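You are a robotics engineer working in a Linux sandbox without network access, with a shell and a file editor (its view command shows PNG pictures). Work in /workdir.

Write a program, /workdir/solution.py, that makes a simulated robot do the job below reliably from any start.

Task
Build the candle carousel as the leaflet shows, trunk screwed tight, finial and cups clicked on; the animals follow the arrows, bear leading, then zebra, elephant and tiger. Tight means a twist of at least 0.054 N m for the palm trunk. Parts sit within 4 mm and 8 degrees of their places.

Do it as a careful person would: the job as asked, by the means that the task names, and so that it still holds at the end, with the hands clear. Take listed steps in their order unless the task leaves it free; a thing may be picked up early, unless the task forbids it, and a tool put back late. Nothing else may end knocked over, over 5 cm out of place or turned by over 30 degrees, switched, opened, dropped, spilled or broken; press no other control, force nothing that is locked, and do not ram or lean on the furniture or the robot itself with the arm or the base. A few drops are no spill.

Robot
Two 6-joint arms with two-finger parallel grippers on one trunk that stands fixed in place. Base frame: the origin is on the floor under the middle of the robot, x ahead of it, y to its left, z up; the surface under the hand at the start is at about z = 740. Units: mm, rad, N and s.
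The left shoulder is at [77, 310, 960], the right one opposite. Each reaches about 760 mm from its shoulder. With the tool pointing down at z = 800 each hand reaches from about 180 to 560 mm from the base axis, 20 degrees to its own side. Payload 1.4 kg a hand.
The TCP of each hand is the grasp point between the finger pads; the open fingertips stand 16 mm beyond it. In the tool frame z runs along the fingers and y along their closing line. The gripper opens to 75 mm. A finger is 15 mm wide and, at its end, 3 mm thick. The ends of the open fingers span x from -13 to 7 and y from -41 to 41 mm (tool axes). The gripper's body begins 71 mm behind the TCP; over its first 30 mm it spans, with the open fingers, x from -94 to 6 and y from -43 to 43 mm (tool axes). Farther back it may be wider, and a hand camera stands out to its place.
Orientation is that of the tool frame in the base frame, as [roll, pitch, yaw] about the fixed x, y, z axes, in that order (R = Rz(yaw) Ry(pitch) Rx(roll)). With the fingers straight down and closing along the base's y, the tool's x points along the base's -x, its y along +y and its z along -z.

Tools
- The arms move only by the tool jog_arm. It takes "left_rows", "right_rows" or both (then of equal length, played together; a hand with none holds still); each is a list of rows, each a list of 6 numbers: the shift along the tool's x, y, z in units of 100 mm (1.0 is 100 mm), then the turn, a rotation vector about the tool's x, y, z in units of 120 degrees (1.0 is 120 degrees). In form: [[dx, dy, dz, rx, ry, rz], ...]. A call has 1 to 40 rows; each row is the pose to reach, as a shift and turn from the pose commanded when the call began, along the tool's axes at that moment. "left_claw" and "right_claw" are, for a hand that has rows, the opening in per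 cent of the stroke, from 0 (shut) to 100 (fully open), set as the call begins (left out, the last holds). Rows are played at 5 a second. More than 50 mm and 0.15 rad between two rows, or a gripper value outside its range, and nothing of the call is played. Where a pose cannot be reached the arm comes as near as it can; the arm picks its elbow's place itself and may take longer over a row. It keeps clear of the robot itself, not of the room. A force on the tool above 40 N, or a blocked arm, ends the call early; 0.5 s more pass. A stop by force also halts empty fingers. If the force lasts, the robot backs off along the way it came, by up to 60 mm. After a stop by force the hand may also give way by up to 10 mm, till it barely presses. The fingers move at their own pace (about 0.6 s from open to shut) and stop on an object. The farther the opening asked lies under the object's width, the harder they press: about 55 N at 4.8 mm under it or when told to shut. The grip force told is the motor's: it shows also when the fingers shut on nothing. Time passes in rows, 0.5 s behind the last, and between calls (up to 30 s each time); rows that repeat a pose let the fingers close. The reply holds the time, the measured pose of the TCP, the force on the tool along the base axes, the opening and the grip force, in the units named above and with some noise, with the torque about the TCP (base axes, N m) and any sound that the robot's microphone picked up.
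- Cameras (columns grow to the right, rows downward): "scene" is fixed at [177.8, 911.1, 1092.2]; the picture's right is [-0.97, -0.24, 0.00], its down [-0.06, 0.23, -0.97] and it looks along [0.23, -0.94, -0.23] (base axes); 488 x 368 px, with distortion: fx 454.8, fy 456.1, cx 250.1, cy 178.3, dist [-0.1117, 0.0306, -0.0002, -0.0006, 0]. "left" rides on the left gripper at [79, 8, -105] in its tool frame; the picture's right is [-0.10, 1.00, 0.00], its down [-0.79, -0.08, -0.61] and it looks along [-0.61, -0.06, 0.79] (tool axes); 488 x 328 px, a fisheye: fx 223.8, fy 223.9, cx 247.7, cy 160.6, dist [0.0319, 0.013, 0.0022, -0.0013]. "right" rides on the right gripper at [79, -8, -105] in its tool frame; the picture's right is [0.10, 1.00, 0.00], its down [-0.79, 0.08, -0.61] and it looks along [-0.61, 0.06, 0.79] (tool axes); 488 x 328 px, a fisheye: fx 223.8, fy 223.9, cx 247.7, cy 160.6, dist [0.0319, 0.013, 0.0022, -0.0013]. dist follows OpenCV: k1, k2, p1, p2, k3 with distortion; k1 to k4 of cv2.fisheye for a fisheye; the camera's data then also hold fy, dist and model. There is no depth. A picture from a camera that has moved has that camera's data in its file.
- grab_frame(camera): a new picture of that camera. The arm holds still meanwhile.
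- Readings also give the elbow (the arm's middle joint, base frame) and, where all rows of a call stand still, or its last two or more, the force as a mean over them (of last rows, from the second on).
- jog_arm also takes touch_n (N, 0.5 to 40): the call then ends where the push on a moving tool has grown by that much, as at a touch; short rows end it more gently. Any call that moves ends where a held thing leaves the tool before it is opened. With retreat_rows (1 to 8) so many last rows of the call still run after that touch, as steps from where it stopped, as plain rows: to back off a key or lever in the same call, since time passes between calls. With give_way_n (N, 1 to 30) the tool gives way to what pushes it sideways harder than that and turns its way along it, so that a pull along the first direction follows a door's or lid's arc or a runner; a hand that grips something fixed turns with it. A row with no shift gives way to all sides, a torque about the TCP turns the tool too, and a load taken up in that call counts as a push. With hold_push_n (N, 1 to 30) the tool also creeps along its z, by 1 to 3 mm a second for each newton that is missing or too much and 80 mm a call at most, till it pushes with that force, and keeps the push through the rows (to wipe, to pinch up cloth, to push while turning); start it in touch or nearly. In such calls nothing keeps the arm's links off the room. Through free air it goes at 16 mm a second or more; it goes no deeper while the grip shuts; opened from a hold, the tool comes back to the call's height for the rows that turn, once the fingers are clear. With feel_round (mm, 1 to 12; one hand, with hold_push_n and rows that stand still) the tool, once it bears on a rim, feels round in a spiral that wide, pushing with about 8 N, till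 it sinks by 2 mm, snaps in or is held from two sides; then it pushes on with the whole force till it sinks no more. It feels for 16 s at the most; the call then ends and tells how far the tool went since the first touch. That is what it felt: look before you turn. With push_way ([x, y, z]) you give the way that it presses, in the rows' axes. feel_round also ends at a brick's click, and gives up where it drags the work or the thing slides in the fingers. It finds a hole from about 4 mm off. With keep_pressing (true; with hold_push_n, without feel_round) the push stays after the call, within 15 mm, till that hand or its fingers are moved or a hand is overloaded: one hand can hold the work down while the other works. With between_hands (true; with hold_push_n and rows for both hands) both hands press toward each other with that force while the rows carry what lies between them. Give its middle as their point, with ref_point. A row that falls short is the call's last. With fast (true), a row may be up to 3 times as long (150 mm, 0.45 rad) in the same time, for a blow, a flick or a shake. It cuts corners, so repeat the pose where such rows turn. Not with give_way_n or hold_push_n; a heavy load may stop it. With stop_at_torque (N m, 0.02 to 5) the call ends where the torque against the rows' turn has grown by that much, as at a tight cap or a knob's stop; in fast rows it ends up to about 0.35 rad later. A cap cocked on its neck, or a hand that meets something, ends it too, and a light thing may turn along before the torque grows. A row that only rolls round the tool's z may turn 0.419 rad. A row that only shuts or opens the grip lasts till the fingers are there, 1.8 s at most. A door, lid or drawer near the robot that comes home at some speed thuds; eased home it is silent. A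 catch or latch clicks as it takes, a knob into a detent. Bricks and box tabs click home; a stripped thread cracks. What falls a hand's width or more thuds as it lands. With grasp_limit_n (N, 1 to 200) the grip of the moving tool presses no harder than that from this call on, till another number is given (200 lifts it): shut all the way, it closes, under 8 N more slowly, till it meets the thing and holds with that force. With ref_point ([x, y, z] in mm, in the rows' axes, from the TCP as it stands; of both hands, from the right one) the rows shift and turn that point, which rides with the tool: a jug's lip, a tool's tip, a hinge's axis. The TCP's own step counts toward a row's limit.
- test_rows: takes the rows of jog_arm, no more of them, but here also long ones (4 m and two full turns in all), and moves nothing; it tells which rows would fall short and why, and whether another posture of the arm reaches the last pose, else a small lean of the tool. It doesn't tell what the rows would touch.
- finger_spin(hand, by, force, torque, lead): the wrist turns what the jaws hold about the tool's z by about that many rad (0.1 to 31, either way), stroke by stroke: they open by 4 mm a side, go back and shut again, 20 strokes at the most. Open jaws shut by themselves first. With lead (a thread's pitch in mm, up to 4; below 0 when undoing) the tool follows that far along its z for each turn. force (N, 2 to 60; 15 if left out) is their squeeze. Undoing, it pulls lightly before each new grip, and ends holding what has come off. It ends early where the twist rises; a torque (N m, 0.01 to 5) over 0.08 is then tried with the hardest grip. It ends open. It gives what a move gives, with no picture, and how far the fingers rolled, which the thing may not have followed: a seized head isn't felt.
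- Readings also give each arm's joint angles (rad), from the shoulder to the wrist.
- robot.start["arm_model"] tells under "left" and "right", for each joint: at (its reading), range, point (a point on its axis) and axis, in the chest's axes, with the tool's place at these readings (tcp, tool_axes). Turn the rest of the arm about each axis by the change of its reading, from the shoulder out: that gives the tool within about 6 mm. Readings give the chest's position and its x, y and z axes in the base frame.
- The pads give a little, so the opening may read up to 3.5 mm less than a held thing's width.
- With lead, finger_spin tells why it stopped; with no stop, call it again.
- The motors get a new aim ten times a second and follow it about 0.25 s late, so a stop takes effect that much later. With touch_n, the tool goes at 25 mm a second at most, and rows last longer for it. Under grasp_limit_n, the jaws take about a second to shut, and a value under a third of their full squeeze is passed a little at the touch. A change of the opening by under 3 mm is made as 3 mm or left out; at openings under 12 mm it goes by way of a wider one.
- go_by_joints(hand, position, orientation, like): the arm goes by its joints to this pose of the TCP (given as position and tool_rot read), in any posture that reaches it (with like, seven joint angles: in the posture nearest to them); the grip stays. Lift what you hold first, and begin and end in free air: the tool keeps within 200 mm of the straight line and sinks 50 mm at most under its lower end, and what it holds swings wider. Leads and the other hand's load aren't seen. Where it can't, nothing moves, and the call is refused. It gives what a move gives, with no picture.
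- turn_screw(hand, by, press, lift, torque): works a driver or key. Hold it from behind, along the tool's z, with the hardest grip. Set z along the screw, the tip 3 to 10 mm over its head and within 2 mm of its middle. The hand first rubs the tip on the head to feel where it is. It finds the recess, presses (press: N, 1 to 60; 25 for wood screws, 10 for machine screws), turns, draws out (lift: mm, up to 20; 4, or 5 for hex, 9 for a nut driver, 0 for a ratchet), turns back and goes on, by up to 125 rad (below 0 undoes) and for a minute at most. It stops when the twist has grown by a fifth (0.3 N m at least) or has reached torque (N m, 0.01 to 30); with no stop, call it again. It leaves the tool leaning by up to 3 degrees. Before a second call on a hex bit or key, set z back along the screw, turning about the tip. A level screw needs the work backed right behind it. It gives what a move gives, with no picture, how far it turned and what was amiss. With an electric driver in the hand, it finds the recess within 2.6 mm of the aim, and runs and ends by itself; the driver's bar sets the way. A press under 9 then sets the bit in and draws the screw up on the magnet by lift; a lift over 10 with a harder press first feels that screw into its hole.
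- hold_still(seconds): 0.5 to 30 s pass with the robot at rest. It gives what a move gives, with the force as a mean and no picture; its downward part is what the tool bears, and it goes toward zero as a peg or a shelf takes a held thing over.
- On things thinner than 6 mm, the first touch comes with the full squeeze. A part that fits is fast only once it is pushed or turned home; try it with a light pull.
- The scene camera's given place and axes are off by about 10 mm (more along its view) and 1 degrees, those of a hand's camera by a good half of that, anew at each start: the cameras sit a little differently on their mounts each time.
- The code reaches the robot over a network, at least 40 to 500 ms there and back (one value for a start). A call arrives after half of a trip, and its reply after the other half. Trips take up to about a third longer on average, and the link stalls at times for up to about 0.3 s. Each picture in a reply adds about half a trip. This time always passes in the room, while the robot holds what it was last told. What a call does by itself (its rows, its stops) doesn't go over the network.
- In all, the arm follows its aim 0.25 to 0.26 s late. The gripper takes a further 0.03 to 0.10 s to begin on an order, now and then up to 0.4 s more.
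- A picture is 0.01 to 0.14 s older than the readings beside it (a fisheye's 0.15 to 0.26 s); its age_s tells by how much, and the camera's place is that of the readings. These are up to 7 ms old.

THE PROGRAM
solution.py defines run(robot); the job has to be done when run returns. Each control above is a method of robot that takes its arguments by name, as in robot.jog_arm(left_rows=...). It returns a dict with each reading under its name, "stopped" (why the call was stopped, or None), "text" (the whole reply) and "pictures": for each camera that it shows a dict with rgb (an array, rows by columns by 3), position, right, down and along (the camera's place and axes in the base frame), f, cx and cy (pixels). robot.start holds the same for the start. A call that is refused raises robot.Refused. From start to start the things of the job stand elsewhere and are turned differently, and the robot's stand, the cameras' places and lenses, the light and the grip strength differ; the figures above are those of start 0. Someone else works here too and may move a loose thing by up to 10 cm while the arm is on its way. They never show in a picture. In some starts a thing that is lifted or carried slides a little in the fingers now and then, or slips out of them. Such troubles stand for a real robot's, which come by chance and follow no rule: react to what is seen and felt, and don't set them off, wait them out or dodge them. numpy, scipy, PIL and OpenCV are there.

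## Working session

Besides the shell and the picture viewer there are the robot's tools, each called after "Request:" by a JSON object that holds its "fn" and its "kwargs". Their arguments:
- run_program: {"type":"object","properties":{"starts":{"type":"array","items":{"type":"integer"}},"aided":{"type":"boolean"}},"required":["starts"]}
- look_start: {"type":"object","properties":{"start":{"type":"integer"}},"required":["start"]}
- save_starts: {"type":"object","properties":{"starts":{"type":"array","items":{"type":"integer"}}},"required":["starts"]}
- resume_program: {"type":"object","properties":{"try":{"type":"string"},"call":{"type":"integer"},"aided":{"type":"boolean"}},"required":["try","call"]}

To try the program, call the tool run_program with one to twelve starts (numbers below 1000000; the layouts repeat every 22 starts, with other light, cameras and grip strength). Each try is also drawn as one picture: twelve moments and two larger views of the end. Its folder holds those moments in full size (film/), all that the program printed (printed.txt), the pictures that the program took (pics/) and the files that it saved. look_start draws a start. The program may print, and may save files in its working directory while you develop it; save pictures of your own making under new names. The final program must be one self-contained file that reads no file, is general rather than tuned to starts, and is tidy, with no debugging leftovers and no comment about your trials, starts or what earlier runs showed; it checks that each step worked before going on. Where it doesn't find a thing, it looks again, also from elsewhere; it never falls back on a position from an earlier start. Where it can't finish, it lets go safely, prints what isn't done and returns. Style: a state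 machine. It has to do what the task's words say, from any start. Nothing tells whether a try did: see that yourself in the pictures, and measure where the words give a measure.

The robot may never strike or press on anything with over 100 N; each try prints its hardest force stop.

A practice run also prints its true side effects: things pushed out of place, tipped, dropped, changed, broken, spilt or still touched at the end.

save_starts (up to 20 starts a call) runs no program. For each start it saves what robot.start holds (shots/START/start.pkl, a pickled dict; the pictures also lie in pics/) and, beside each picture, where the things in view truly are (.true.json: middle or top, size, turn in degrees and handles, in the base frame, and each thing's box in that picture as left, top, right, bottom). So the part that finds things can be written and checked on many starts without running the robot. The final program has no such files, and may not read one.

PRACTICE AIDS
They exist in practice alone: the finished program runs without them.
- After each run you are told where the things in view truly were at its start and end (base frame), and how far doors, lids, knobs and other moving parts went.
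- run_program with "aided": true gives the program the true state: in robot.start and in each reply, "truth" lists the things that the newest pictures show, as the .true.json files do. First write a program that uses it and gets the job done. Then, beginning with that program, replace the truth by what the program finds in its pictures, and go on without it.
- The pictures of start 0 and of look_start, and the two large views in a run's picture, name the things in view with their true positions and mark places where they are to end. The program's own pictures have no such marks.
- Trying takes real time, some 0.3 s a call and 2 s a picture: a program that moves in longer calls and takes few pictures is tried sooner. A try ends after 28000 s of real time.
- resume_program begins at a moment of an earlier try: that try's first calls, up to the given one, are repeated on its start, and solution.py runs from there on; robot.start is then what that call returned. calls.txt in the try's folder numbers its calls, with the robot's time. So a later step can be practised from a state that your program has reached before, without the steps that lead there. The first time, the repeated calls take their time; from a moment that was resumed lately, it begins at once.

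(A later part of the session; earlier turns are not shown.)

```bash
cd /workdir; cat src/f_arm.py src/g_room.py
```

```text
# -------------------------------------------------------------------- arms

STIFFNESS = np.array([82, 100, 60, 9, 9, 6.5])           # of the joints' motors, N m per rad
FRICTION = np.array([5, 9, 12, 13, 7, 6]) * 1e-3         # how far a moving joint usually trails its aim, rad
STEP = np.array([0.8, 0.9, 1.0, 1.2, 1.5, 3.0]) * 1e-3   # smaller joint moves are not worth trying
FIRST_JOINT = np.eye(6)[0]


class Trouble(Exception):
    """A step did not go as it should."""


class OutOfReach(Trouble):
    """A hand has no way to a pose."""


class FellShort(OutOfReach):
    """The robot has ended a move short of its goal, to keep clear of itself."""


class Link:
    """The robot's controls; keeps the arms' readings and counts the clicks that were heard."""

    def __init__(self, robot):
        self.robot, self.clicks = robot, 0
        self.arms = [Arm(self, side) for side in SIDES]
        for arm in self.arms:
            arm.read(robot.start)

    def call(self, control, **arguments):
        try:
            reply = getattr(self.robot, control)(**arguments)
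        except self.robot.Refused as refusal:
            raise Trouble(f"{control} was refused: {refusal}") from refusal
        if "t" in reply:
            self.clicks += "snap" in (reply.get("heard") or "")
            for arm in self.arms:
                arm.read(reply)
        return reply


class Arm:
    """Moves one hand to true poses, making up for its calibration, softness and friction."""

    def __init__(self, link, side):
        self.link, self.side, self.calibration = link, side, Calibration(side)
        self.joints, self.goal, self.play, self.camera_ahead = None, None, 0.0, 0.0
        self.lag = np.array([-FRICTION, FRICTION]) / 2
        self.way = np.zeros(6, int)
        self.held = None   # the part in the fingers, placed in the tool's axes

    def read(self, reply):
        q, way = reply[self.side + "_joint angles"], 1 if self.side == "right" else -1
        joints = np.array([way * q[0], q[1], q[3] - np.pi / 2, q[4] - np.pi / 2, -way * (q[5] - np.pi / 2), -way * q[6]])
        if self.joints is None:
            self.joints, self.aim = joints, joints
        self.play = np.clip(self.play - (joints[0] - self.joints[0]), -PLAY, PLAY)
        self.joints, self.width = joints, reply[self.side + "_width"]
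        self.force = np.array(reply[self.side + "_contact_force"])  # DBG
        self.locate()

    def locate(self):
        self.true_joints = self.calibration.true_joints(self.joints + FIRST_JOINT * self.play)
        self.tcp, self.tool = self.calibration.forward(self.true_joints)

    def load(self):
        """The held part at its place in the room."""
        return self.held.moved(self.tcp + self.tool @ self.held.position, self.tool @ self.held.axes)

    def solve(self, positions, axes):
        """True joint angles for poses, and whether the arm gets there."""
        joints, reach = self.calibration.inverse(np.asarray(positions, float), axes)
        return joints, (reach > 1.5) & (travel_left(joints - self.calibration.values[:6]) > 0.04)

    def within_reach(self, positions, axes):
        """Places of the TCP, drawn toward the shoulder as far as they must be."""
        lack = np.maximum(4 - self.calibration.inverse(positions, axes)[1], 0)
        return positions + 1.2 * lack[..., None] * unit((SHOULDER[self.side] - positions) * [1, 1, 0])

    def line(self, position, axes, pace):
        """True joint angles along a straight line to a pose, in steps of pace mm."""
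        twist = turn_between(self.tool, axes)
        count = int(max(1, np.ceil(norm(position - self.tcp) / pace), np.ceil(norm(twist) / 0.1)))
        shares = np.arange(1, count + 1)[:, None] / count
        path, reached = self.solve(self.tcp + (position - self.tcp) * shares, turn(twist * shares) @ self.tool)
        if not reached[-1]:
            raise OutOfReach(f"the {self.side} hand cannot reach {np.round(position)}")
        return path

    def drive(self, aims, opening=None):
        """Plays motor aims, in rows that the robot takes."""
        claw = {} if opening is None else {self.side + "_claw": float(np.clip(opening / 0.75, 0, 100))}
        aims = in_steps(self.side, np.vstack([self.aim, aims]), 45, 0.14)
        for first in range(0, len(aims), 40):
            origin, axes = forward(self.side, self.aim)
            places, tools = forward(self.side, aims[first:first + 40])
            rows = np.c_[(places - origin) @ axes / 100, turn_between(np.eye(3), axes.T @ tools) / np.radians(120)]
            reply = self.link.call("jog_arm", **{self.side + "_rows": rows.tolist()}, **claw)
            self.aim = aims[first:first + 40][-1]
            if reply["stopped"] or "out of reach" in reply["text"]:
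                self.aim, self.goal = self.joints, (self.tcp, self.tool)
                raise Trouble(reply["stopped"]) if reply["stopped"] else FellShort(f"the {self.side} hand fell short")

    def give(self, true_joints, push):
        """How far the motors' aims must lead for the tool to push down with so many newtons."""
        return -push * jacobian(self.side, true_joints)[..., 2, :] / 1000 * (1 / STIFFNESS + SAG)

    def follow(self, path, push=0.0, learn=True):
        """Goes through true joint angles, each joint led by its friction, and pushing down with so many newtons."""
        self.goal = self.calibration.forward(path[-1])
        at, aim, aims, moved = self.joints + FIRST_JOINT * self.play, self.aim, [], np.zeros(6, bool)
        for wanted in self.calibration.motor_joints(path):
            moving = np.abs(wanted - at) > STEP
            self.way = np.where(moving, wanted > at, self.way)
            lead = self.lag[self.way, range(6)] + FIRST_JOINT * (2 * self.way - 1) * PLAY
            at, aim, moved = np.where(moving, wanted, at), np.where(moving, wanted + lead, aim), moved | moving
            aims.append(aim)
        if push:
            aims = list(np.array(aims) + self.give(path, push)) + aims[-1:]
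        self.drive(aims + aims[-1:])
        if learn and not push:
            seen = np.clip(self.aim - self.joints, -3 * FRICTION, 3 * FRICTION)
            self.lag[self.way, range(6)] += 0.4 * moved * (seen - self.lag[self.way, range(6)])

    def glide(self, position, axes=None, pace=15.0, learn=True):
        self.follow(self.line(position, self.goal[1] if axes is None else axes, pace), learn=learn)

    def settle(self, tolerance, tries=3):
        goal = self.goal
        for _ in range(tries):
            if norm((goal[0] - self.tcp) * [1, 1, 0.5]) > tolerance:
                self.glide(*goal)
        return self.tcp - goal[0]

    def relax(self):
        """Takes back whatever the motors lead by beyond their friction."""
        easy = np.clip(self.aim, self.joints - 0.7 * FRICTION, self.joints + 0.7 * FRICTION)
        self.drive(np.linspace(self.aim, easy, 4)[[1, 2, 3, 3]])

    def grip(self, opening):
        self.drive([self.aim], opening)

    def anchor(self):
        """Commands the pose that the hand has, in free air, by the robot's own means, so that the motors' aim is known."""
        aim = self.joints
        position, axes = forward(self.side, aim)
        self.link.call("go_by_joints", hand=self.side, position=position.tolist(),
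                       orientation=Rotation.from_matrix(axes).as_euler("xyz").tolist())
        self.aim, self.goal = aim, (self.tcp, self.tool)

    def swing(self, position, axes):
        """Goes straight by its joints to a pose, high over everything."""
        self.follow(in_steps(self.side, [self.true_joints, self.solve(position, axes)[0]], 44, 0.13), learn=False)

    def measure_mount(self, reply):
        """Notes how far the place that is told for the camera lies ahead of the usual one."""
        picture = reply["pictures"][self.side]
        self.camera_ahead = (tool_of_picture(self.side, picture)[0] - reply[self.side + "_position"]) @ picture["along"]

    def look(self):
        """A picture, taken anew if the arm was not yet at rest; its camera's place is steadier than the readings."""
        for _ in range(4):
            picture = self.link.call("grab_frame", camera=self.side)["pictures"][self.side]
            position, axes = tool_of_picture(self.side, picture)
            position -= self.camera_ahead * np.asarray(picture["along"])
            if norm(position - forward(self.side, self.joints)[0]) < 2.5:
                break
            trace("moving", position - forward(self.side, self.joints)[0])
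            self.link.call("hold_still", seconds=0.5)
        joints = inverse(self.side, position, axes)[0] + FIRST_JOINT * self.play
        return Shot(picture["rgb"], Lens(picture), self.calibration, joints, self.width)


def in_steps(side, corners, shift, swing):
    """Joint angles on the way from the first of some corners through the others, in bounded steps of tool and joints."""
    steps = []
    for start, end in zip(corners, corners[1:]):
        count = int(np.abs(end - start)[:3].max() / swing * 1.3) + 1
        while True:
            between = np.linspace(start, end, count + 1)
            places, tools = forward(side, between)
            excess = max(norm(np.diff(places, axis=0)).max() / shift, norm(turn_between(tools[:-1], tools[1:])).max() / swing)
            if excess <= 1:
                break
            count = int(np.ceil(count * excess))
        steps.append(between[1:])
    return np.vstack(steps)

# ---------------------------------------------------------- room for the arms

AMPLE = 20.0   # gaps wider than this all count the same, mm
WIDE_OPEN = 75.0


def row_of_balls(start, end, count, radius):
    return np.c_[np.linspace(start, end, count), np.full(count, radius)]


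def finger_balls():
    """Small balls over the finger on the tool's +y side, when it is shut."""
    balls = []
    for z in (14.5, 10, 5, -1, -8, -16, -25, -35, -45, -54):
        back, thick = (np.interp(-z, -FINGER[:, 0], FINGER[:, k]) for k in (1, 2))
        count = int(np.ceil((FINGER_FRONT - back) / (8 - min(z, 0) / 4))) + 1
        balls.append(row_of_balls([back + 1.5, thick - 1.5, z], [FINGER_FRONT - 1.5, thick - 1.5, z], count, 1.5))
        if z < -5:
            balls.append(row_of_balls([back + 1.5, 1.5, z], [FINGER_FRONT - 1.5, 1.5, z], 2, 1.5))
    return np.vstack(balls)


FINGER_BALLS = finger_balls()
PALM_BALLS = np.vstack([row_of_balls([-82, y, -72], [-6, y, -72], 5, 14) for y in (-32, -11, 11, 32)]
                       + [row_of_balls([-44, 0, -100], [-44, 0, -190], 5, 31), [-82, 0, -98, 20],
                          row_of_balls([-5, 0, -123], [62, 0, -123], 7, 8)])
CAMERA_BALLS = np.array([[0, -4, -9, 15.5], [2, 0, -20, 17], [0, 4, -9, 15.5]])


def hand_balls(side, width):
    """Balls (x, y, z, radius) that fill a hand, in the tool's axes; the camera's come last."""
    finger = FINGER_BALLS + [0, width / 2, 0, 0]
    return np.vstack([finger, finger * [1, -1, 1, 1], PALM_BALLS, CAMERA_BALLS + np.r_[MOUNT[side][0], 0]])


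def link_balls(side, joints):
    """Centres and radii of balls that fill the wrist motor, the forearm and the upper arm."""
    origins, joint_axes, _, _ = chain(side, joints)
    shoulder, elbow, hinge, wrist = np.moveaxis(origins[:, 1:5], 1, 0)
    centres = [wrist + 48 * joint_axes[:, 4], *np.linspace(hinge, elbow, 7), *np.linspace(elbow, shoulder, 6)[1:-1]]
    return np.stack(centres, 1), np.r_[38.0, [46] * 11]


BODY = [Thing("body", [65, 0, 450], shape=Shape(block(200, 880, 400, plain=True), block(150, 880, 430, plain=True)))] + [
    Thing("shoulder", SHOULDER[side] - [0, 0, 110], shape=Shape(rod(66, 160, plain=True))) for side in SIDES]
PARK, PARK_AXES = {"right": np.array([280.0, -320, 1000]), "left": np.array([280.0, 380, 1000])}, tool_axes(0.0, 0.26)
IDLE_HAND = {side: Thing("hand", PARK[other] + PARK_AXES @ [5, 0, 16], PARK_AXES @ DOWN, Shape(block(200, 125, 260, plain=True)))
             for side, other in zip(SIDES, SIDES[::-1])}
HANDY_RANGE, FAR_RANGE = 460.0, 495.0   # of the base from the right shoulder; beyond the second its far studs are out of reach


def range_of(position):
    return norm((position - SHOULDER["right"])[..., :2])


def wind_up(arm, joints, push):
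    """How poor postures are for pushing down: the motors' aim must lead far, and yet be a pose that the robot takes."""
    aims = joints + arm.give(joints, push)
    tcp, tool = forward(arm.side, aims)
    balls = hand_balls(arm.side, 20)[2 * len(FINGER_BALLS):]
    links, link_radii = link_balls(arm.side, aims)
    centres = np.concatenate([tcp[:, None], tcp[:, None] + balls[:, :3] @ tool.mT, links[:, :8]], 1)
    gaps = BODY[0].distance(centres.reshape(-1, 3), 80).reshape(centres.shape[:2]) - np.r_[55, balls[:, 3], link_radii[:8]]
    allowed = (gaps > 8).all(1) & (travel_left(aims - arm.calibration.values[:6]) > 0.05)
    return np.where(allowed, (norm(tcp - forward(arm.side, joints)[0]) / 160) ** 2, np.inf)


class Bulk:
    """The room that an arm takes up as it stands, amply."""

    def __init__(self, arm):
        balls = np.vstack([hand_balls(arm.side, 0)[2 * len(FINGER_BALLS):], [[-5, 0, -5, 25], [-35, 0, -45, 40]]])
        links, radii = link_balls(arm.side, arm.true_joints[None])
        self.centres, self.radii = np.vstack([arm.tcp + balls[:, :3] @ arm.tool.T, links[0]]), np.r_[balls[:, 3], radii] + 15

    def distance(self, points, limit):
        low, high = self.centres.min(0) - self.radii.max(), self.centres.max(0) + self.radii.max()
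        near, distance = norm(points - np.clip(points, low, high)) < limit, limit.copy()
        distance[near] = np.minimum((spatial.distance.cdist(points[near], self.centres) - self.radii).min(1), limit[near])
        return distance


class Room:
    """The things on the table, and the room that they leave the arms; plans take the idle arm for parked."""

    def __init__(self, arms):
        self.arms, self.things, self.clutter, self.fetched = arms, [], None, []

    def named(self, name):
        return [thing for thing in self.things if thing.name == name]

    def carousel(self):
        return [thing for thing in self.things if thing.seat or thing.name == "base"]

    def others(self, thing):
        """All that could hide a thing."""
        return [other for other in self.things if other is not thing] + [arm.load() for arm in self.arms if arm.held]

    def other_arm(self, arm):
        """The other arm as it stands, and what it holds."""
        other = self.arms[arm is self.arms[0]]
        return [Bulk(other), other.load()] if other.held else [Bulk(other)]

    def correct(self, thing, seen):
        """Takes note of where a thing was seen; the carousel moves as a whole."""
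        if thing not in self.carousel():
            return thing.take(seen)
        base = self.named("base")[0]
        base.position = base.position + (seen.position - thing.position) * [1, 1, 0]
        if thing is base:
            base.axes = rot_z(seen.yaw())
        elif thing.name == "turntable":
            thing.seat.yaw = seen.yaw() - base.yaw()
        for part in sorted(self.things, key=lambda part: part.position[2]):
            if part.seat:
                part.take(part.seat.thing())

    def leeway(self, points, skip=()):
        """How far some points on the table lie from everything else."""
        flat = np.c_[points.reshape(-1, 3)[:, :2], np.full(points.size // 3, TABLE + 5)]
        distance = np.minimum(flat[:, 0] - self.clutter.front, 90)
        for thing in [self.clutter] + self.things:
            if thing not in skip:
                distance = thing.distance(flat, distance.clip(0))
        return distance.reshape(points.shape[:-1])

    def free_spots(self, part):
        """Some handy places on the table where a part can rest with room about it, off the way that the base may be drawn."""
        grid = np.stack(np.meshgrid(np.arange(240, 520, 15.0), np.arange(-450, 220, 15.0), TABLE), -1).reshape(-1, 3)
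        base = self.named("base")[0].position
        drawn = base - max(range_of(base) - HANDY_RANGE, 0) * unit((base - SHOULDER["right"]) * [1, 1, 0])
        leeway = np.minimum(self.leeway(grid, [part]), norm(grid - drawn) - 115) - np.ptp(part.shape.box[:, :2], axis=0).max() / 2
        cramped = np.where(leeway > 12, 5 * np.maximum(55 - leeway, 0), np.inf)
        wishes = [(340, -320), (350, -130), (350, 0), (350, 160), (480, -330)]
        return grid[sorted({(norm(grid[:, :2] - wish) + cramped).argmin() for wish in wishes})]

    def gaps(self, arm, joints, width, load=None, skip=(), more=()):
        """For rows of true joint angles: each ball's gap to the nearest obstacle, and the gap it needs at least."""
        tcp, tool = arm.calibration.forward(joints)
        balls = hand_balls(arm.side, width)
        count = len(balls)
        if load is not None:
            balls = np.vstack([balls, np.c_[load.point(load.shape.skin), np.zeros(len(load.shape.skin))]])
        links, link_radii = link_balls(arm.side, joints)
        centres = np.concatenate([tcp[:, None] + balls[:, :3] @ tool.mT, links[:, :8]], 1)
        radii = np.r_[balls[:, 3], link_radii[:8]]
        points, limit = centres.reshape(-1, 3), np.tile(radii + AMPLE, len(joints))
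        distance = np.minimum(points[:, 2] - TABLE, limit)
        for thing in (*BODY, *(more or [IDLE_HAND[arm.side]]), self.clutter, *self.things):
            if thing not in skip:
                distance = thing.distance(points, distance.clip(0))
        gaps = distance.reshape(len(joints), -1) - radii
        own_arm = (norm(centres[:, count - 2, None] - links[:, 2:]) - link_radii[2:]).min(1) - radii[count - 2]
        gaps[:, count - 2] = np.minimum(gaps[:, count - 2], own_arm)
        return gaps, np.r_[np.interp(norm(balls[:, :3]), [15, 60, 130], [1.0, 2.5, 3.5]), [3.0] * 8]

    def clear(self, arm, joints, width, load=None, skip=(), margin=0.0):
        gaps, least = self.gaps(arm, joints, width, load, skip, self.other_arm(arm))
        return (gaps > np.maximum(least, margin)).all(1)

    def rate(self, arm, positions, axes, width, skip=(), push=0.0, spare=1.0):
        """How awkward poses are for an arm: infinite where they are out of reach, have no room or cannot push so hard.

        Plans keep something to spare, for things turning out a little otherwise.
        """
        joints, reach = arm.calibration.inverse(positions, axes)
        travel = travel_left(joints - arm.calibration.values[:6])
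        cost = np.where((reach > 2 + 2 * spare) & (travel > 0.045 + 0.035 * spare), 0.0, np.inf)
        if push:
            cost[np.isfinite(cost)] = wind_up(arm, joints[np.isfinite(cost)], push)
        usable = np.flatnonzero(np.isfinite(cost))
        for rows in np.array_split(usable, len(usable) // 400 + 1) if len(usable) else ():
            gaps, least = self.gaps(arm, joints[rows], width, skip=skip)
            tight = (np.maximum(1 - gaps / (4.5 * least), 0) ** 2).sum(1)
            strain = (3 * np.exp(-reach[rows] / 12) + 3 * np.exp(-travel[rows] / 0.15)
                      + 0.3 * joints[rows, 5] ** 2 + 0.8 * joints[rows, 4] ** 2)
            short = (least - gaps).max(1).clip(0)
            cost[rows] += np.where(short <= 1.3 * (1 - spare), 2 * np.sqrt(tight) + strain + 3 * short, np.inf)
        return cost

    def viewpoints(self, arm, target, count, rating):
        """Poses from which a hand's camera sees a point, from sides as different as can be.

        The rating tells how poor some places of the camera are.
        """
        yaws = bearing(target - SHOULDER[arm.side]) + np.linspace(-1.5, 1.5, 7)
        yaw, pitch, roll, aside, far = map(np.ravel, np.meshgrid(yaws, [-0.3, 0.1, 0.5, 0.9, 1.25], [-0.45, 0, 0.45],
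                                                                 [-0.8, 0, 0.8], [170, 220, 280, 350]))
        axes, (mount, camera_axes) = tool_axes(yaw, pitch, roll), MOUNT[arm.side]
        sights = -np.matvec(axes @ camera_axes, unit(np.outer(aside, [1, 0, 0]) + [0, -0.35, 1]))
        cameras = target + far[:, None] * sights
        places = cameras - axes @ mount
        costs = self.rate(arm, places, axes, WIDE_OPEN) + 2 * aside ** 2 + np.maximum(TABLE + 140 - places[:, 2], 0) / 30
        rows = np.flatnonzero(np.isfinite(costs) & (places[:, 2] > TABLE + 60) & (sights[:, 2] > 0))
        rows = rows[self.clear(arm, arm.solve(places[rows], axes[rows])[0], WIDE_OPEN, margin=16)] if len(rows) else rows
        costs, chosen = costs[rows] + rating(cameras[rows]), []
        while len(chosen) < min(count, len(rows)):
            chosen.append(rows[costs.argmin()])
            costs += 6 * np.exp(-(norm(sights[rows] - sights[chosen[-1]]) / 0.5) ** 2)
        return [(places[row], axes[row]) for row in sorted(chosen, key=lambda row: bearing(sights[row] @ rot_z(yaws[3] + np.pi)))]

    def hidden_share(self, cameras, thing, near, blockers):
        """For some places of a camera, how much of a thing's edges near a point lies behind blockers or a full hand."""
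        points = thing.point(thing.shape.edges[:, 0])
        points = points[norm(points - near) < max(60, np.percentile(norm(points - near), 20))]
        points = np.random.default_rng(0).choice(points, 24)
        origins, points = np.repeat(cameras, len(points), 0), np.tile(points, (len(cameras), 1))
        seen = unhidden(origins, points, blockers)
        for arm in self.arms:
            if arm.held:
                seen &= ~screened(finger_sheets(arm), points, unit(origins - points))
        return 1 - seen.reshape(len(cameras), 24).mean(1)


class Route:
    """A way for an arm, with what it holds, to a goal past all obstacles; the farther from its ends, the more room it keeps."""

    LEVERS = np.array([500, 500, 350, 240, 170, 100])   # mm per rad of each joint

    def __init__(self, room, arm, goal, width):
        self.arm, self.ends = arm, np.array([arm.true_joints, goal])
        self.gaps = partial(room.gaps, arm, width=width, load=arm.held, more=room.other_arm(arm))
        gaps, least = self.gaps(self.ends)
        self.floor = np.minimum(least, gaps - 0.5)
        self.places, self.tools = arm.calibration.forward(self.ends)

    def free_run(self, *corners, wary=False):
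        """The postures along straight joint moves as far as there is room, and whether that is to the end.

        A wary run needs its full room as soon as it goes sideways.
        """
        path = in_steps(self.arm.side, corners, 9, 0.06)
        places, tools = self.arm.calibration.forward(path)
        offsets, twists = places[:, None] - self.places, 70 * norm(norm(tools[:, None] - self.tools))
        more = 0.14 * (norm(offsets) + twists) + wary * (norm(offsets[..., :2]) + twists)
        need = np.minimum((self.floor + more[..., None]).min(1), 12)
        free = np.logical_and.accumulate((self.gaps(path)[0] > need).all(1))
        return path[free], free[-1]

    def over_the_top(self, wary):
        """Straight across, or up, across and down, no higher than need be."""
        near = norm(self.places[1] - self.places[0]) < 130
        for level in TABLE + np.r_[[0] * bool(near), 60:330:20]:
            rises = np.maximum(level - self.places[:, 2], 0)[:, None] * np.linspace(0, 1, 5)[:, None, None] * UP
            joints, reached = self.arm.solve(self.arm.within_reach(self.places + rises, self.tools), self.tools)
            corners = [self.ends[0], *joints[1:, 0], *joints[:0:-1, 1], self.ends[1]]
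            if reached[1:][rises[1:, :, 2] > 0].all() and self.free_run(*corners, wary=wary)[1]:
                return corners
        return None

    def by_search(self):
        """Grows a tree of free moves from each end, at random, till the two meet."""
        rng, trees = np.random.default_rng(), [[[end]] for end in self.ends]

        def grow(tree, wish):
            branch = min(tree, key=lambda branch: norm((branch[-1] - wish) * self.LEVERS))
            path, arrived = self.free_run(branch[-1], wish)
            if len(path):
                tree.append(branch + [path[-1 if arrived else len(path) * 3 // 4]])
            return arrived

        for attempt in range(1200):
            own, other = trees[attempt % 2], trees[1 - attempt % 2]
            place, tool = self.arm.calibration.forward(own[rng.integers(len(own))][-1])
            size, count = rng.choice([25, 60, 140]), len(own)
            wish, reached = self.arm.solve(place + size * (rng.normal(size=3) + 0.6 * UP), turn(rng.normal(size=3) * size / 350) @ tool)
            if reached:
                grow(own, wish)
            if len(own) > count and grow(other, own[-1][-1]):
                return self.shortened(trees[0][-1] + trees[1][-1][-2::-1])
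        raise OutOfReach(f"no way for the {self.arm.side} hand")

    def shortened(self, corners):
        if len(corners) < 3:
            return corners
        skip = next((k for k in range(len(corners) - 1, 1, -1) if self.free_run(corners[0], corners[k])[1]), 1)
        return corners[:1] + self.shortened(corners[skip:])

    def path(self):
        """True joint angles in rows that are the shorter, the less room there is."""
        path = in_steps(self.arm.side, self.over_the_top(True) or self.over_the_top(False) or self.by_search(), 5, 0.02)
        places, tools = self.arm.calibration.forward(path)
        steps = np.maximum(norm(np.diff(places, axis=0)), 200 * norm(norm(np.diff(tools, axis=0))))
        rows = np.cumsum(steps / np.clip(1.8 * self.gaps(path[1:])[0].min(1), 10, 36))
        return path[np.r_[np.flatnonzero(np.diff(np.floor(rows))) + 1, -1]]
```

```bash
cd /workdir; cat src/h_plan.py src/j_stock.py
```

```text
# ------------------------------------------------- planning grips and moves

SPINS = rot_z(np.radians(np.arange(0, 360, 10)))
PAD_POINTS = np.array([(0, 0, 3), (0, 0, 7), (1.5, 0, 11)])   # where the pads may meet a part, in the tool's axes
PICK_SLACK, DROP_SLACK = 14.0, 8.0   # how much wider than a part the fingers stand, mm
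LIFTS = (0, 25)                      # the heights over a loose part at which the hand needs room, mm
EXTRA_MOVE = 6.0                     # the cost of setting a part down on the way
AWKWARD = 8.0                        # a part that costs more to pick is first brought nearer
TRAIL = 153.0                        # the towed base swivels about a point this far behind the cup, mm

# The leaflet's steps, and how many parts each takes.
STEPS = {"collar": 1, "turntable": 1, **dict.fromkeys(ANIMALS, 1), "trunk": 1, "crown": 1, "fan": 1, "finial": 1,
         "cup": 4, "candle": 4}

# Where a part is gripped: heights over its underside, and its width there.
GRIPS = {"collar": ((9, 12), 20), "turntable": ((25,), 20), "trunk": ((60, 50, 38), 17.5), "crown": ((16.5, 19), 16),
         "fan": ((21, 24), 22), "finial": ((15.5,), 20.5), "cup": ((23, 26), 17.5), "candle": ((43, 31), 13),
         **{name: ((24,), 13) for name in ANIMALS}}

# A fallen animal is stood up by its ends: the height, the middle and the length at which they are gripped.
END_GRIPS = {"bear": (24, 3.0, 38.5), "zebra": (6, 0.0, 30.0), "elephant": (20, 2.5, 39.5), "tiger": (26, 1.7, 41.0)}

# The thing that takes a part, how high over its underside, how far the part goes down from its first touch,
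# and how much of that it may slide by itself.
FITS = {"collar": ("base", BASE_TOP, 42, 30), "turntable": ("base", 34, 26, 12),
        **{name: ("turntable", POCKET_FLOOR, 7, 0) for name in ANIMALS},
        "trunk": ("turntable", 34, 9, 4), "crown": ("trunk", 70, 60, 45), "fan": ("trunk", 92, 38, 24),
        "finial": ("fan", 29, 9, 1), "cup": ("base", BASE_TOP, 9, 2), "candle": ("cup", 14, 16, 5)}


class Seat:
    """The place of a part on the thing that takes it."""

    def __init__(self, name, host, offset=(0, 0, 0), yaw=0.0):
        self.name, self.host, self.yaw, self.cost = name, host, yaw, 0.0
        _, height, self.depth, self.slide = FITS[name]
        self.position = height * UP + offset
        self.lifts = self.slide, self.depth + 14

    def thing(self, host=None):
        host = host or self.host
        return Thing(self.name, host.point(self.position), rot_z(host.yaw() + self.yaw))


def pocket(name, turntable, angle):
    """An animal's seat; it faces anticlockwise, as the arrows do."""
    return Seat(name, turntable, POCKET_RADIUS * heading(angle), angle + np.pi / 2)


def free_seats(room, name):
    """The seats that the next part of some name may take."""
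    hosts = [thing for thing in room.carousel() if thing.name == FITS[name][0]]
    if name == "turntable":
        return [Seat(name, base, yaw=bearing(base.position - SHOULDER["right"]) + np.pi / 4 - base.yaw()) for base in hosts]
    if name in ANIMALS:
        placed = [thing for thing in room.carousel() if thing.name in ANIMALS]
        angles = [bearing(other.seat.position) + (ANIMALS.index(other.name) - ANIMALS.index(name)) * np.pi / 2 for other in placed]
        return [pocket(name, hosts[0], angle) for angle in angles[:1] or QUARTERS]
    offsets = STUD_RADIUS * heading(QUARTERS + np.pi / 4) if name == "cup" else np.zeros((1, 3))
    seats = [Seat(name, host, offset) for host in hosts for offset in offsets]
    return [seat for seat in seats
            if all(norm(seat.thing().position - other.position) > 20 for other in room.named(name) if other.seat)]


class Holds:
    """Ways to hold a part: its places and axes in the tool's axes, its width, and how poor each way is."""

    def __init__(self, name, positions, axes, widths, costs, spins=SPINS, spare=1.0):
        self.name, self.positions, self.axes, self.widths, self.costs = name, positions, axes, widths, costs
        self.spins, self.spare = spins[:1] if name in ANIMALS else spins, spare

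    @classmethod
    @cache
    def of(cls, name, fallen=False):
        """The usual holds, square to the part."""
        heights, width = GRIPS[name]
        grips = [(height * UP, spin, width, 0.8 * k) for k, height in enumerate(heights)
                 for spin in ((0, np.pi) if name in ANIMALS else (0,))]
        if fallen:
            height, middle, length = END_GRIPS[name]
            grips += [(np.array([middle, 0, height]), spin, length, 0.0) for spin in (-np.pi / 2, np.pi / 2)]
        rows = [(pad - point @ tool_axes(spin, pitch), tool_axes(spin, pitch).T, width,
                 cost + (pad[2] / 8) ** 2 + 0.8 * (pitch - 0.2) ** 2)
                for point, spin, width, cost in grips for pitch in np.radians(np.arange(-175, 181, 5)) for pad in PAD_POINTS]
        holds = cls(name, *map(np.array, zip(*rows)))
        balls = np.array([hand_balls("right", width + 5) for width in holds.widths])
        gaps = SHAPES[name].distance(((balls[..., :3] - holds.positions[:, None]) @ holds.axes - UP).reshape(-1, 3))
        return holds.only((gaps.reshape(len(rows), -1) > balls[..., 3] * 1.2).all(1))

    @classmethod
    def at(cls, part):
        """The usual holds for a part as it rests."""
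        return cls.of(part.name, part.name in ANIMALS and part.axes[2, 2] < 0.7)

    @classmethod
    def stretched(cls, room, part, skip=()):
        """The best holds by the fingers' very ends, askew or from end to end if need be, for a part that is hard to reach."""
        (height, *_), width = GRIPS[part.name]
        yaw, lean, roll = np.radians(np.mgrid[-90:91:6, 7:68:3, -48:49:8].reshape(3, -1))
        tools = tool_axes(yaw, lean) @ rot_z(roll)
        closing, middle = np.abs(tools[:, :, 1] @ part.axes), part.shape.box.mean(0)
        if part.name in ANIMALS:
            grips = [([x, 0, height + 3], np.arccos(closing[:, 1]) / 0.35, abs(x) / 9) for x in (-9, 0, 9)]
            grips += [([middle[0], 0, height + 2], np.arccos(closing[:, 0]) / 0.2, 0.0)]
        elif abs(part.axes[2, 2]) < 0.7 and part.shape.height < 35:
            grips = [(middle, np.abs(tools[:, 2, 1]) / 0.4, 0.0)]
        else:
            grips = [([0, 0, height + 3], np.arcsin(closing[:, 2]) / 0.6, 0.0)]
        skin, rows = np.vstack([solid.skin(2.5) for solid in part.shape.solids]), []
        for point, askew, cost in grips:
            for pad in np.vstack([PAD_POINTS[1:], PAD_POINTS[-1] + [[0, -4, 0], [0, 4, 0]]]):
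                reached = np.any([arm.solve(part.point(point) - tools @ pad, tools)[1] for arm in room.arms], 0)
                for row in np.flatnonzero(reached & (askew < 1)):
                    axes = tools[row].T @ part.axes
                    x, y, z = (pad * [1, 0, 1] + (skin - point) @ axes.T).T
                    between = y[(z < 16) & (x < FINGER_FRONT) & (x > np.interp(-z, -FINGER[:, 0], FINGER[:, 1]))]
                    rows.append((pad - axes @ point - [0, (between.min() + between.max()) / 2, 0], axes,
                                 max(width, 3 * np.ceil(np.ptp(between) / 3)),
                                 cost + (pad[2] / 8) ** 2 + abs(pad[1]) + 8 * askew[row] ** 2 + 0.3 * max(np.ptp(between) - width, 0)))
        if not rows:
            raise Trouble(f"the {part.name} is out of reach")
        holds = cls(part.name, *map(np.array, zip(*rows)), SPINS[:1])
        costs = np.full(len(rows), np.inf)
        for chunk in np.array_split(np.argsort(holds.costs), len(rows) // 1000 + 1):
            if np.isfinite(costs).sum() < 100:
                costs[chunk] = holds.only(chunk).rate(room, part, PICK_SLACK, LIFTS, skip).min(0)
        return holds.only(np.argsort(costs)[:30], SPINS)

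    def only(self, rows, spins=None):
        return Holds(self.name, self.positions[rows], self.axes[rows], self.widths[rows], self.costs[rows],
                     self.spins if spins is None else spins)

    @classmethod
    def single(cls, held, spins=SPINS, leans=(0.0,)):
        """One settled hold; the part may get to its place with some leans about the fingers' closing line."""
        ones = np.ones(len(leans))
        return cls(held.name, np.outer(ones, held.position), rot_y(np.array(leans)) @ held.axes, held.width * ones,
                   80 * np.abs(leans), spins, spare=0.0)

    def thing(self, row):
        held = Thing(self.name, self.positions[row], self.axes[row])
        held.width = self.widths[row]
        return held

    def options(self, room, arm, thing, slack, lifts, skip=(), push=0.0):
        """For each hold and each turn about the part's axis: the cost, place and axes of the hand."""
        tools = (thing.axes @ self.spins)[None] @ self.axes.mT[:, None]
        places = thing.position - np.matvec(tools, self.positions[:, None])
        costs = np.where((tools[..., 2, 2] < 0.1) & (tools[..., 2, 0] < 0.75) & (np.abs(tools[..., 2, 1]) < 0.6),
                         10 * tools[..., 2, 1] ** 2 + self.costs[:, None] / 2, np.inf)
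        for width in np.unique(self.widths):
            for lift in lifts:
                left = np.isfinite(costs) & (self.widths == width)[:, None]
                costs[left] += room.rate(arm, places[left] + lift * UP, tools[left], width + slack, skip,
                                         push * (lift == lifts[0]), self.spare) / len(lifts)
        return costs, places, tools

    def rate(self, room, thing, slack, lifts, skip=(), push=0.0):
        """For each arm and hold the cost of having the part at a place, and at heights over it."""
        return np.array([self.options(room, arm, thing, slack, lifts, skip, push)[0].min(1) for arm in room.arms])


def rests_for(room, part, attitudes=None):
    """Poses in which a part can be set down on the table; unless attitudes are given, upright or on the way there."""
    upright = part.axes[2, 2]
    attitudes = attitudes or [np.eye(3)] + ([] if upright > 0.9 else [part.axes] if upright > -0.7 else [rot_y(np.pi / 2)])
    return [resting(part.name, spot, rot_z(yaw) @ axes) for spot in room.free_spots(part) for axes in attitudes
            for yaw in (np.arange(7) * 2 * np.pi / 7 if part.name in ANIMALS or axes[2, 2] < 0.9 else [0.0])]


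def shunning(holds, shunned):
    """Extra costs for the holds that resemble those that have failed."""
    costs = np.zeros((len(SIDES), len(holds.axes)))
    for side, held in shunned:
        costs[SIDES.index(side)] += 3 * np.exp(-(norm(turn_between(holds.axes, held.axes[None])) / 0.25) ** 2)
    return costs


def plan_transfer(room, part, seats, shunned):
    """The first move of the best way to bring a part to one of some seats, over rests on the table if need be.

    Gives the part, the arm, the hold and where the part is to go.
    """
    holds = Holds.at(part)
    start = holds.rate(room, part, PICK_SLACK, LIFTS) + shunning(holds, shunned)
    if start.min() > AWKWARD and (part not in room.fetched or np.isinf(start.min())):
        return plan_fetch(room, part, shunned)
    stops, by_ends = list(seats), np.where(holds.widths > GRIPS[part.name][1], np.inf, 0)
    costs = [holds.rate(room, seat.thing(), DROP_SLACK, seat.lifts, [part]) + seat.cost + by_ends for seat in seats]
    onward = np.min(costs, 0)
    if (start + onward).min() > start.min() + onward.min() + EXTRA_MOVE:
        rests = rests_for(room, part)
        at_rest = np.array([holds.rate(room, rest, PICK_SLACK, LIFTS, [part]) for rest in rests])
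        for _ in range(2):
            to_go = (at_rest + onward).min((1, 2)) + EXTRA_MOVE
            onward = np.minimum(onward, (at_rest + to_go[:, None, None]).min(0))
        stops += rests
        costs += list(at_rest + to_go[:, None, None])
    total = start + np.array(costs)
    stop, side, row = np.unravel_index(total.argmin(), total.shape)
    trace("plan", part.name, part.position, total.min(), "start", start[side, row], SIDES[side], yp(holds.axes[row].T), holds.positions[row], "->", stops[stop].thing().position if stop < len(seats) else ("rest", stops[stop].position))
    if not np.isfinite(total.min()):
        raise Trouble(f"no hand can bring the {part.name} to its place")
    return part, room.arms[side], holds.thing(row), stops[stop]


def plan_fetch(room, part, shunned, waiting=()):
    """The move that brings a part, as it rests, to a handy spot; or the same for a loose part that is in its way."""
    holds = Holds.stretched(room, part)
    start = holds.rate(room, part, PICK_SLACK, LIFTS) + shunning(holds, shunned)
    if not np.isfinite(start.min()):
        return plan_fetch(room, in_the_way(room, part, waiting), shunned, (*waiting, part))
    rests = rests_for(room, part, [part.axes if abs(part.axes[2, 2]) < 0.9 else np.diag(np.sign([1, *part.axes[[2, 2], 2]]))])
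    total = np.array([start + holds.rate(room, rest, DROP_SLACK, np.add(LIFTS, 1), [part]) for rest in rests])
    for stop in np.argsort(total.min((1, 2)))[:8]:
        total[stop] += Holds.at(part).rate(room, rests[stop], PICK_SLACK, LIFTS, [part]).min() - 100
    stop, side, row = np.unravel_index(total.argmin(), total.shape)
    trace("fetch", part.name, part.position, total.min() + 100, "start", start[side, row], SIDES[side], "width", holds.widths[row], "hold", holds.costs[row], "->", rests[stop].position)
    if not np.isfinite(total.min()):
        raise Trouble(f"no hand can bring the {part.name} nearer")
    return part, room.arms[side], holds.thing(row), rests[stop]


def in_the_way(room, part, waiting):
    """A loose part that keeps the hands from another; tall ones are moved only if nothing else helps."""
    loose = [thing for thing in room.things if thing.name in STEPS and not thing.seat and thing not in (part, *waiting)]
    for movable in ([thing for thing in loose if thing.shape.height < 50], loose):
        holds = Holds.stretched(room, part, movable)
        if np.isfinite(holds.rate(room, part, PICK_SLACK, LIFTS, movable).min()):
            near = [thing for thing in movable if norm(thing.position - part.position) < 260]
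            return max(near, key=lambda thing: holds.only([0]).rate(room, part, PICK_SLACK, LIFTS, set(movable) - {thing}).min())
    raise Trouble(f"no hand can get at the {part.name}")


def stranded(room):
    """A loose part that the carousel will make hard to get at by the time that its turn comes, or None."""
    base, later = room.named("base")[0], Room(room.arms)
    later.clutter, built = room.clutter, []
    for name, height, names in (("turntable", 34, (*ANIMALS, "trunk")), ("trunk", 68, ("crown",)), ("crown", 138, ("fan",)),
                                ("fan", 160, ("finial",)), ("finial", 189, ("cup", "candle"))):
        built.append(Thing(name, base.position + height * UP, shape=MANNED_TURNTABLE if name == "turntable" else None))
        later.things = built + [thing for thing in room.things if thing.name not in [other.name for other in built]]
        for part in room.things:
            if part.name in names and not part.seat and part not in room.fetched:
                if Holds.at(part).rate(later, part, PICK_SLACK, LIFTS).min() > AWKWARD - 3:
                    before, after = (Holds.stretched(r, part).rate(r, part, PICK_SLACK, LIFTS).min() for r in (room, later))
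                    if before + 1 < after:
                        return part
    return None


def price_pockets(room, seats):
    """Charges each of the bear's seats with the trouble that the animals behind it will then give."""
    for k, name in enumerate(ANIMALS[1:], 1):
        for animal in room.named(name):
            holds = Holds.of(name)
            start = holds.rate(room, animal, PICK_SLACK, LIFTS)
            for seat in seats:
                behind = pocket(name, seat.host, bearing(seat.position) - k * np.pi / 2)
                seat.cost += min((start + holds.rate(room, behind.thing(), DROP_SLACK, behind.lifts)).min(), EXTRA_MOVE + 4)


def plan_grip(room, part, push, shunned):
    """The arm and the hold that suit best for pushing down on a seated part."""
    holds = Holds.of(part.name)
    costs = holds.rate(room, part, DROP_SLACK, (0, 14), push=push) + shunning(holds, shunned)
    side, row = np.unravel_index(costs.argmin(), costs.shape)
    trace("grip plan", part.name, costs.min(), SIDES[side], yp(holds.axes[row].T), holds.positions[row])
    if not np.isfinite(costs.min()):
        raise Trouble(f"no hand can push on the {part.name}")
    return room.arms[side], holds.thing(row)


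def plan_strokes(room, trunk, push):
    """The arm, the hold, the hand's first axes and the angle of the longest clockwise stroke about the trunk."""
    holds = Holds.of("trunk")
    costs, _, tools = map(np.array, zip(*(holds.options(room, arm, trunk, PICK_SLACK, (0,), push=push) for arm in room.arms)))
    costs[:, np.abs(holds.axes[:, 2, 2]) < 0.75] = np.inf
    for steps in (11, 8, 5):
        along = sum(np.roll(costs, k, 2) for k in range(steps + 1))
        best = side, row, _ = np.unravel_index(along.argmin(), along.shape)
        if np.isfinite(along[best]):
            trace("strokes", SIDES[side], yp(tools[best]), holds.positions[row], steps, along[best] / (steps + 1))
            return room.arms[side], holds.thing(row), tools[best], steps * 2 * np.pi / len(SPINS)
    raise Trouble("no hand has room to turn the trunk")


def plan_tow(room, base):
    """The clicked cup and the free shift by which the base is best drawn into handy range."""
    cups = [cup for cup in room.named("cup") if cup.fast]
    ways, lengths = heading(np.radians(np.arange(160, 270, 10))), np.arange(0, 150, 10.0)
    places = base.position + ways[:, None] * lengths[:, None]
    leeway = room.leeway(places[:, :, None] + 98 * heading(np.arange(36) * np.pi / 18), room.carousel()).min(2)
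    free = np.logical_and.accumulate(leeway > np.minimum(leeway[:, :1] - 3, 25), 1)
    askew = np.array([np.arccos(ways @ unit((cup.position - base.position) * [1, 1, 0])) for cup in cups])
    costs = np.where(free, np.maximum(range_of(places) - HANDY_RANGE, 0), np.inf) + lengths * (0.2 + askew[..., None] ** 2)
    cup, way, length = np.unravel_index(costs.argmin(), costs.shape)
    return cups[cup], ways[way] * lengths[length]


def towed(base, cup, shift):
    """Where the base gets to when a cup on it is drawn along a straight line."""
    lead = bearing(cup.position - base.position)
    askew = wrap(lead - bearing(shift))
    swing = rot_z(2 * np.arctan(np.tan(askew / 2) * np.exp(-norm(shift) / TRAIL)) - askew)
    return base.moved(cup.position + shift + swing @ (base.position - cup.position), swing @ base.axes)

# ------------------------------------------------- keeping track of things

GOOD_MATCH, CLEAR_MATCH = 0.42, 0.56
BIG_THINGS = (["base", "rack"], ["turntable"], ["fan", "crown"])
SMALL_THINGS = (["trunk"] + ["candle"] * 4, [*ANIMALS, "collar", "finial"] + ["cup"] * 4)
HOST_DOUBT = {"base": doubt(2, 0.03, 0.6), "turntable": doubt(1.5, 0.08, 0.6), "trunk": doubt(1.5, 0, 0.6, 0.006)}
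PROUD = {"trunk": 4.0, "finial": 1.0, "cup": 2.0}   # the parts that get fastened, and how high they stand until then


class Lost(Trouble):
    """A thing is not where it was thought to be."""

    def __init__(self, thing):
        super().__init__(f"the {thing.name} is not where it was")
        self.thing = thing


def blade_mask(shot, fan):
    """The pixels of a picture that the blades of the seated fan cover, however it has turned."""
    pine = (paint_numbers(shot) == PAINT_NUMBER["pine"]).astype(np.uint8) & silhouette(shot, [fan])
    return cv2.dilate(cv2.morphologyEx(pine, cv2.MORPH_OPEN, disc(1)), disc(3)) > 0


@cache
def base_with_cups(places):
    return Shape(*SHAPES["base"].solids, *(Solid(SHAPES["cup"].solids[0].outline, at=place) for place in places))


def as_built(room, thing):
    """A thing's shape and all that could hide it; clicked cups count as part of the base, as they show how it is turned."""
    cups = [cup for cup in room.things if cup.name == "cup" and cup.fast and thing.name == "base"]
    shape = base_with_cups(tuple(tuple(cup.seat.position) for cup in cups)) if cups else thing.shape
    return shape, [other for other in room.others(thing) if other not in cups]


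def sight(room, thing, shots):
    """Where some pictures show a thing that should be near its known place, or None.

    A loose part has to match clearly, unless a search has already found nothing better.
    """
    shape, others = as_built(room, thing)
    if thing in room.carousel():
        due = Thing(thing.name, thing.position + UP * (not thing.fast) * PROUD.get(thing.name, 0), thing.axes, shape)
        prior = HOST_DOUBT.get(thing.name, doubt(1.5, 0, 0.7))
        guesses = [(due, prior), (due, 9 * prior)]
    else:
        spin = 0.0 if is_round(thing.name, thing.axes) else 0.05
        guesses = [(thing, doubt(2.5, spin, 0.6, 0.03 * (thing.axes[2, 2] < 0.999))), (thing, doubt(4, 3 * spin, 2, 0.15))]
        if thing.name in ANIMALS:
            guesses += [(thing.moved(thing.point([shift, 0, 0]), thing.axes @ rot_z(np.pi)), guesses[0][1]) for shift in (0, 5)]
        if thing.name in FOLDS:
            guesses += [(thing.moved(axes=thing.axes @ rot_z(way * 2 / FOLDS[thing.name])), doubt(2.5, 0.1, 0.6)) for way in (-1, 1)]
    seen = best_fit(guesses, shots, others)
    trace("sight", thing.name, seen.position, "moved", seen.position - thing.position, np.degrees(turn_between(thing.axes, seen.axes)), seen.match, seen.evidence)
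    return seen if seen.match > (GOOD_MATCH if thing.sought or thing in room.carousel() else CLEAR_MATCH) else None


def relocate(room, thing, shots):
    """Takes note of where some pictures show a thing, and gives that pose."""
    seen = sight(room, thing, shots)
    if seen is None:
        raise Lost(thing)
    room.correct(thing, seen)
    return seen


def align(room, shot, thing, seen):
    """Shifts a picture's camera so that the picture shows a thing where other pictures do."""
    before, shot.doubt = shot.doubt, np.zeros((3, 3))
    shown = fit(seen, [shot], doubt(3.0), as_built(room, thing)[1])
    trace("aligned", shot.side, seen.position - shown.position, shown.match, shown.evidence)
    if shown.match > GOOD_MATCH:
        shot.place = shot.place + seen.position - shown.position
    shot.doubt = 0.3 * shown.covariance[:3, :3] if shown.match > GOOD_MATCH else before


def sight_on_seat(room, part, seat, shots):
    """The pose in which some pictures show a part on or over a seat, or None, and whether it sits well there."""
    due = seat.thing(relocate(room, seat.host, shots))
    proud = (not part.fast) * PROUD.get(part.name, 0)
    spin = 0.0 if is_round(part.name, due.axes) else 0.1
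    guesses = [(due.moved(due.position + proud * UP), doubt(0.7, spin / 2, 1.0, 0.008))]
    guesses += [(due.moved(due.position + height * UP), doubt(2.5, spin, 4, 0.1)) for height in np.arange(3, seat.depth + 4, 9)]
    seen = best_fit(guesses, shots, room.others(part))
    offset, twist = seen.position - due.position, turn_between(due.axes, seen.axes) * [1, 1, part.name in ANIMALS]
    trace("on seat", part.name, offset, np.degrees(twist), seen.match, "evidence", seen.evidence)
    if seen.match < GOOD_MATCH or (part.name == "candle" and overlap(seen, shots) < 0.1):
        return None, False
    return seen, norm(offset[:2]) < 3 and offset[2] < 3.4 + proud and norm(twist) < 0.11


def follow_turntable(room, shots):
    """Takes note of how far the turntable has turned, going by its animals' paints, and gives that angle."""
    turntable, angles = room.named("turntable")[0], np.radians(np.arange(-180, 180, 2))
    scores = np.zeros(len(angles))
    for animal in room.carousel():
        if animal.name in ANIMALS[1:]:
            body = animal.point([[x, 0, z] for x in (-12, -6, 0, 6, 11) for z in (23, 28)]) - turntable.position
            scores += votes(shots, turntable.position + body @ rot_z(angles).mT)[PAINTS_OF[animal.name][0]].mean(1)
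    angle = angles[ndimage.gaussian_filter1d(scores, 4, mode="wrap").argmax()] if scores.max() > 0.2 else 0.0
    room.correct(turntable, turntable.moved(axes=rot_z(angle) @ turntable.axes))
    trace("turntable turned", np.degrees(angle), scores.max())
    return angle


def take_stock(room, chart, groups, rise=0.5):
    """Adds the missing things that a chart shows, and follows those that it shows to have moved."""
    def is_gone(thing):
        shots = nearest_shots(chart.shots, thing.middle(), 4)
        return chart.covers(thing.middle()) and len(shots) > 1 and sight(room, thing, shots) is None

    for group in groups:
        gone = [thing for thing in room.things if thing.name in group and thing not in room.carousel() and is_gone(thing)]
        known = [thing for thing in room.things if thing not in gone]
        wanted = list((Counter(group) - Counter(thing.name for thing in known)).elements())
        for seen in chart.find(wanted, known, rise) if wanted else ():
            trace("found", seen.name, seen.position, seen.axes[:, 2], seen.match, seen.score)
            seen.sought = room.clutter is not None
            room.things.append(seen)
            if len(room.named(seen.name)) > group.count(seen.name):
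                room.things.remove(next(thing for thing in room.named(seen.name) if thing in gone))
```

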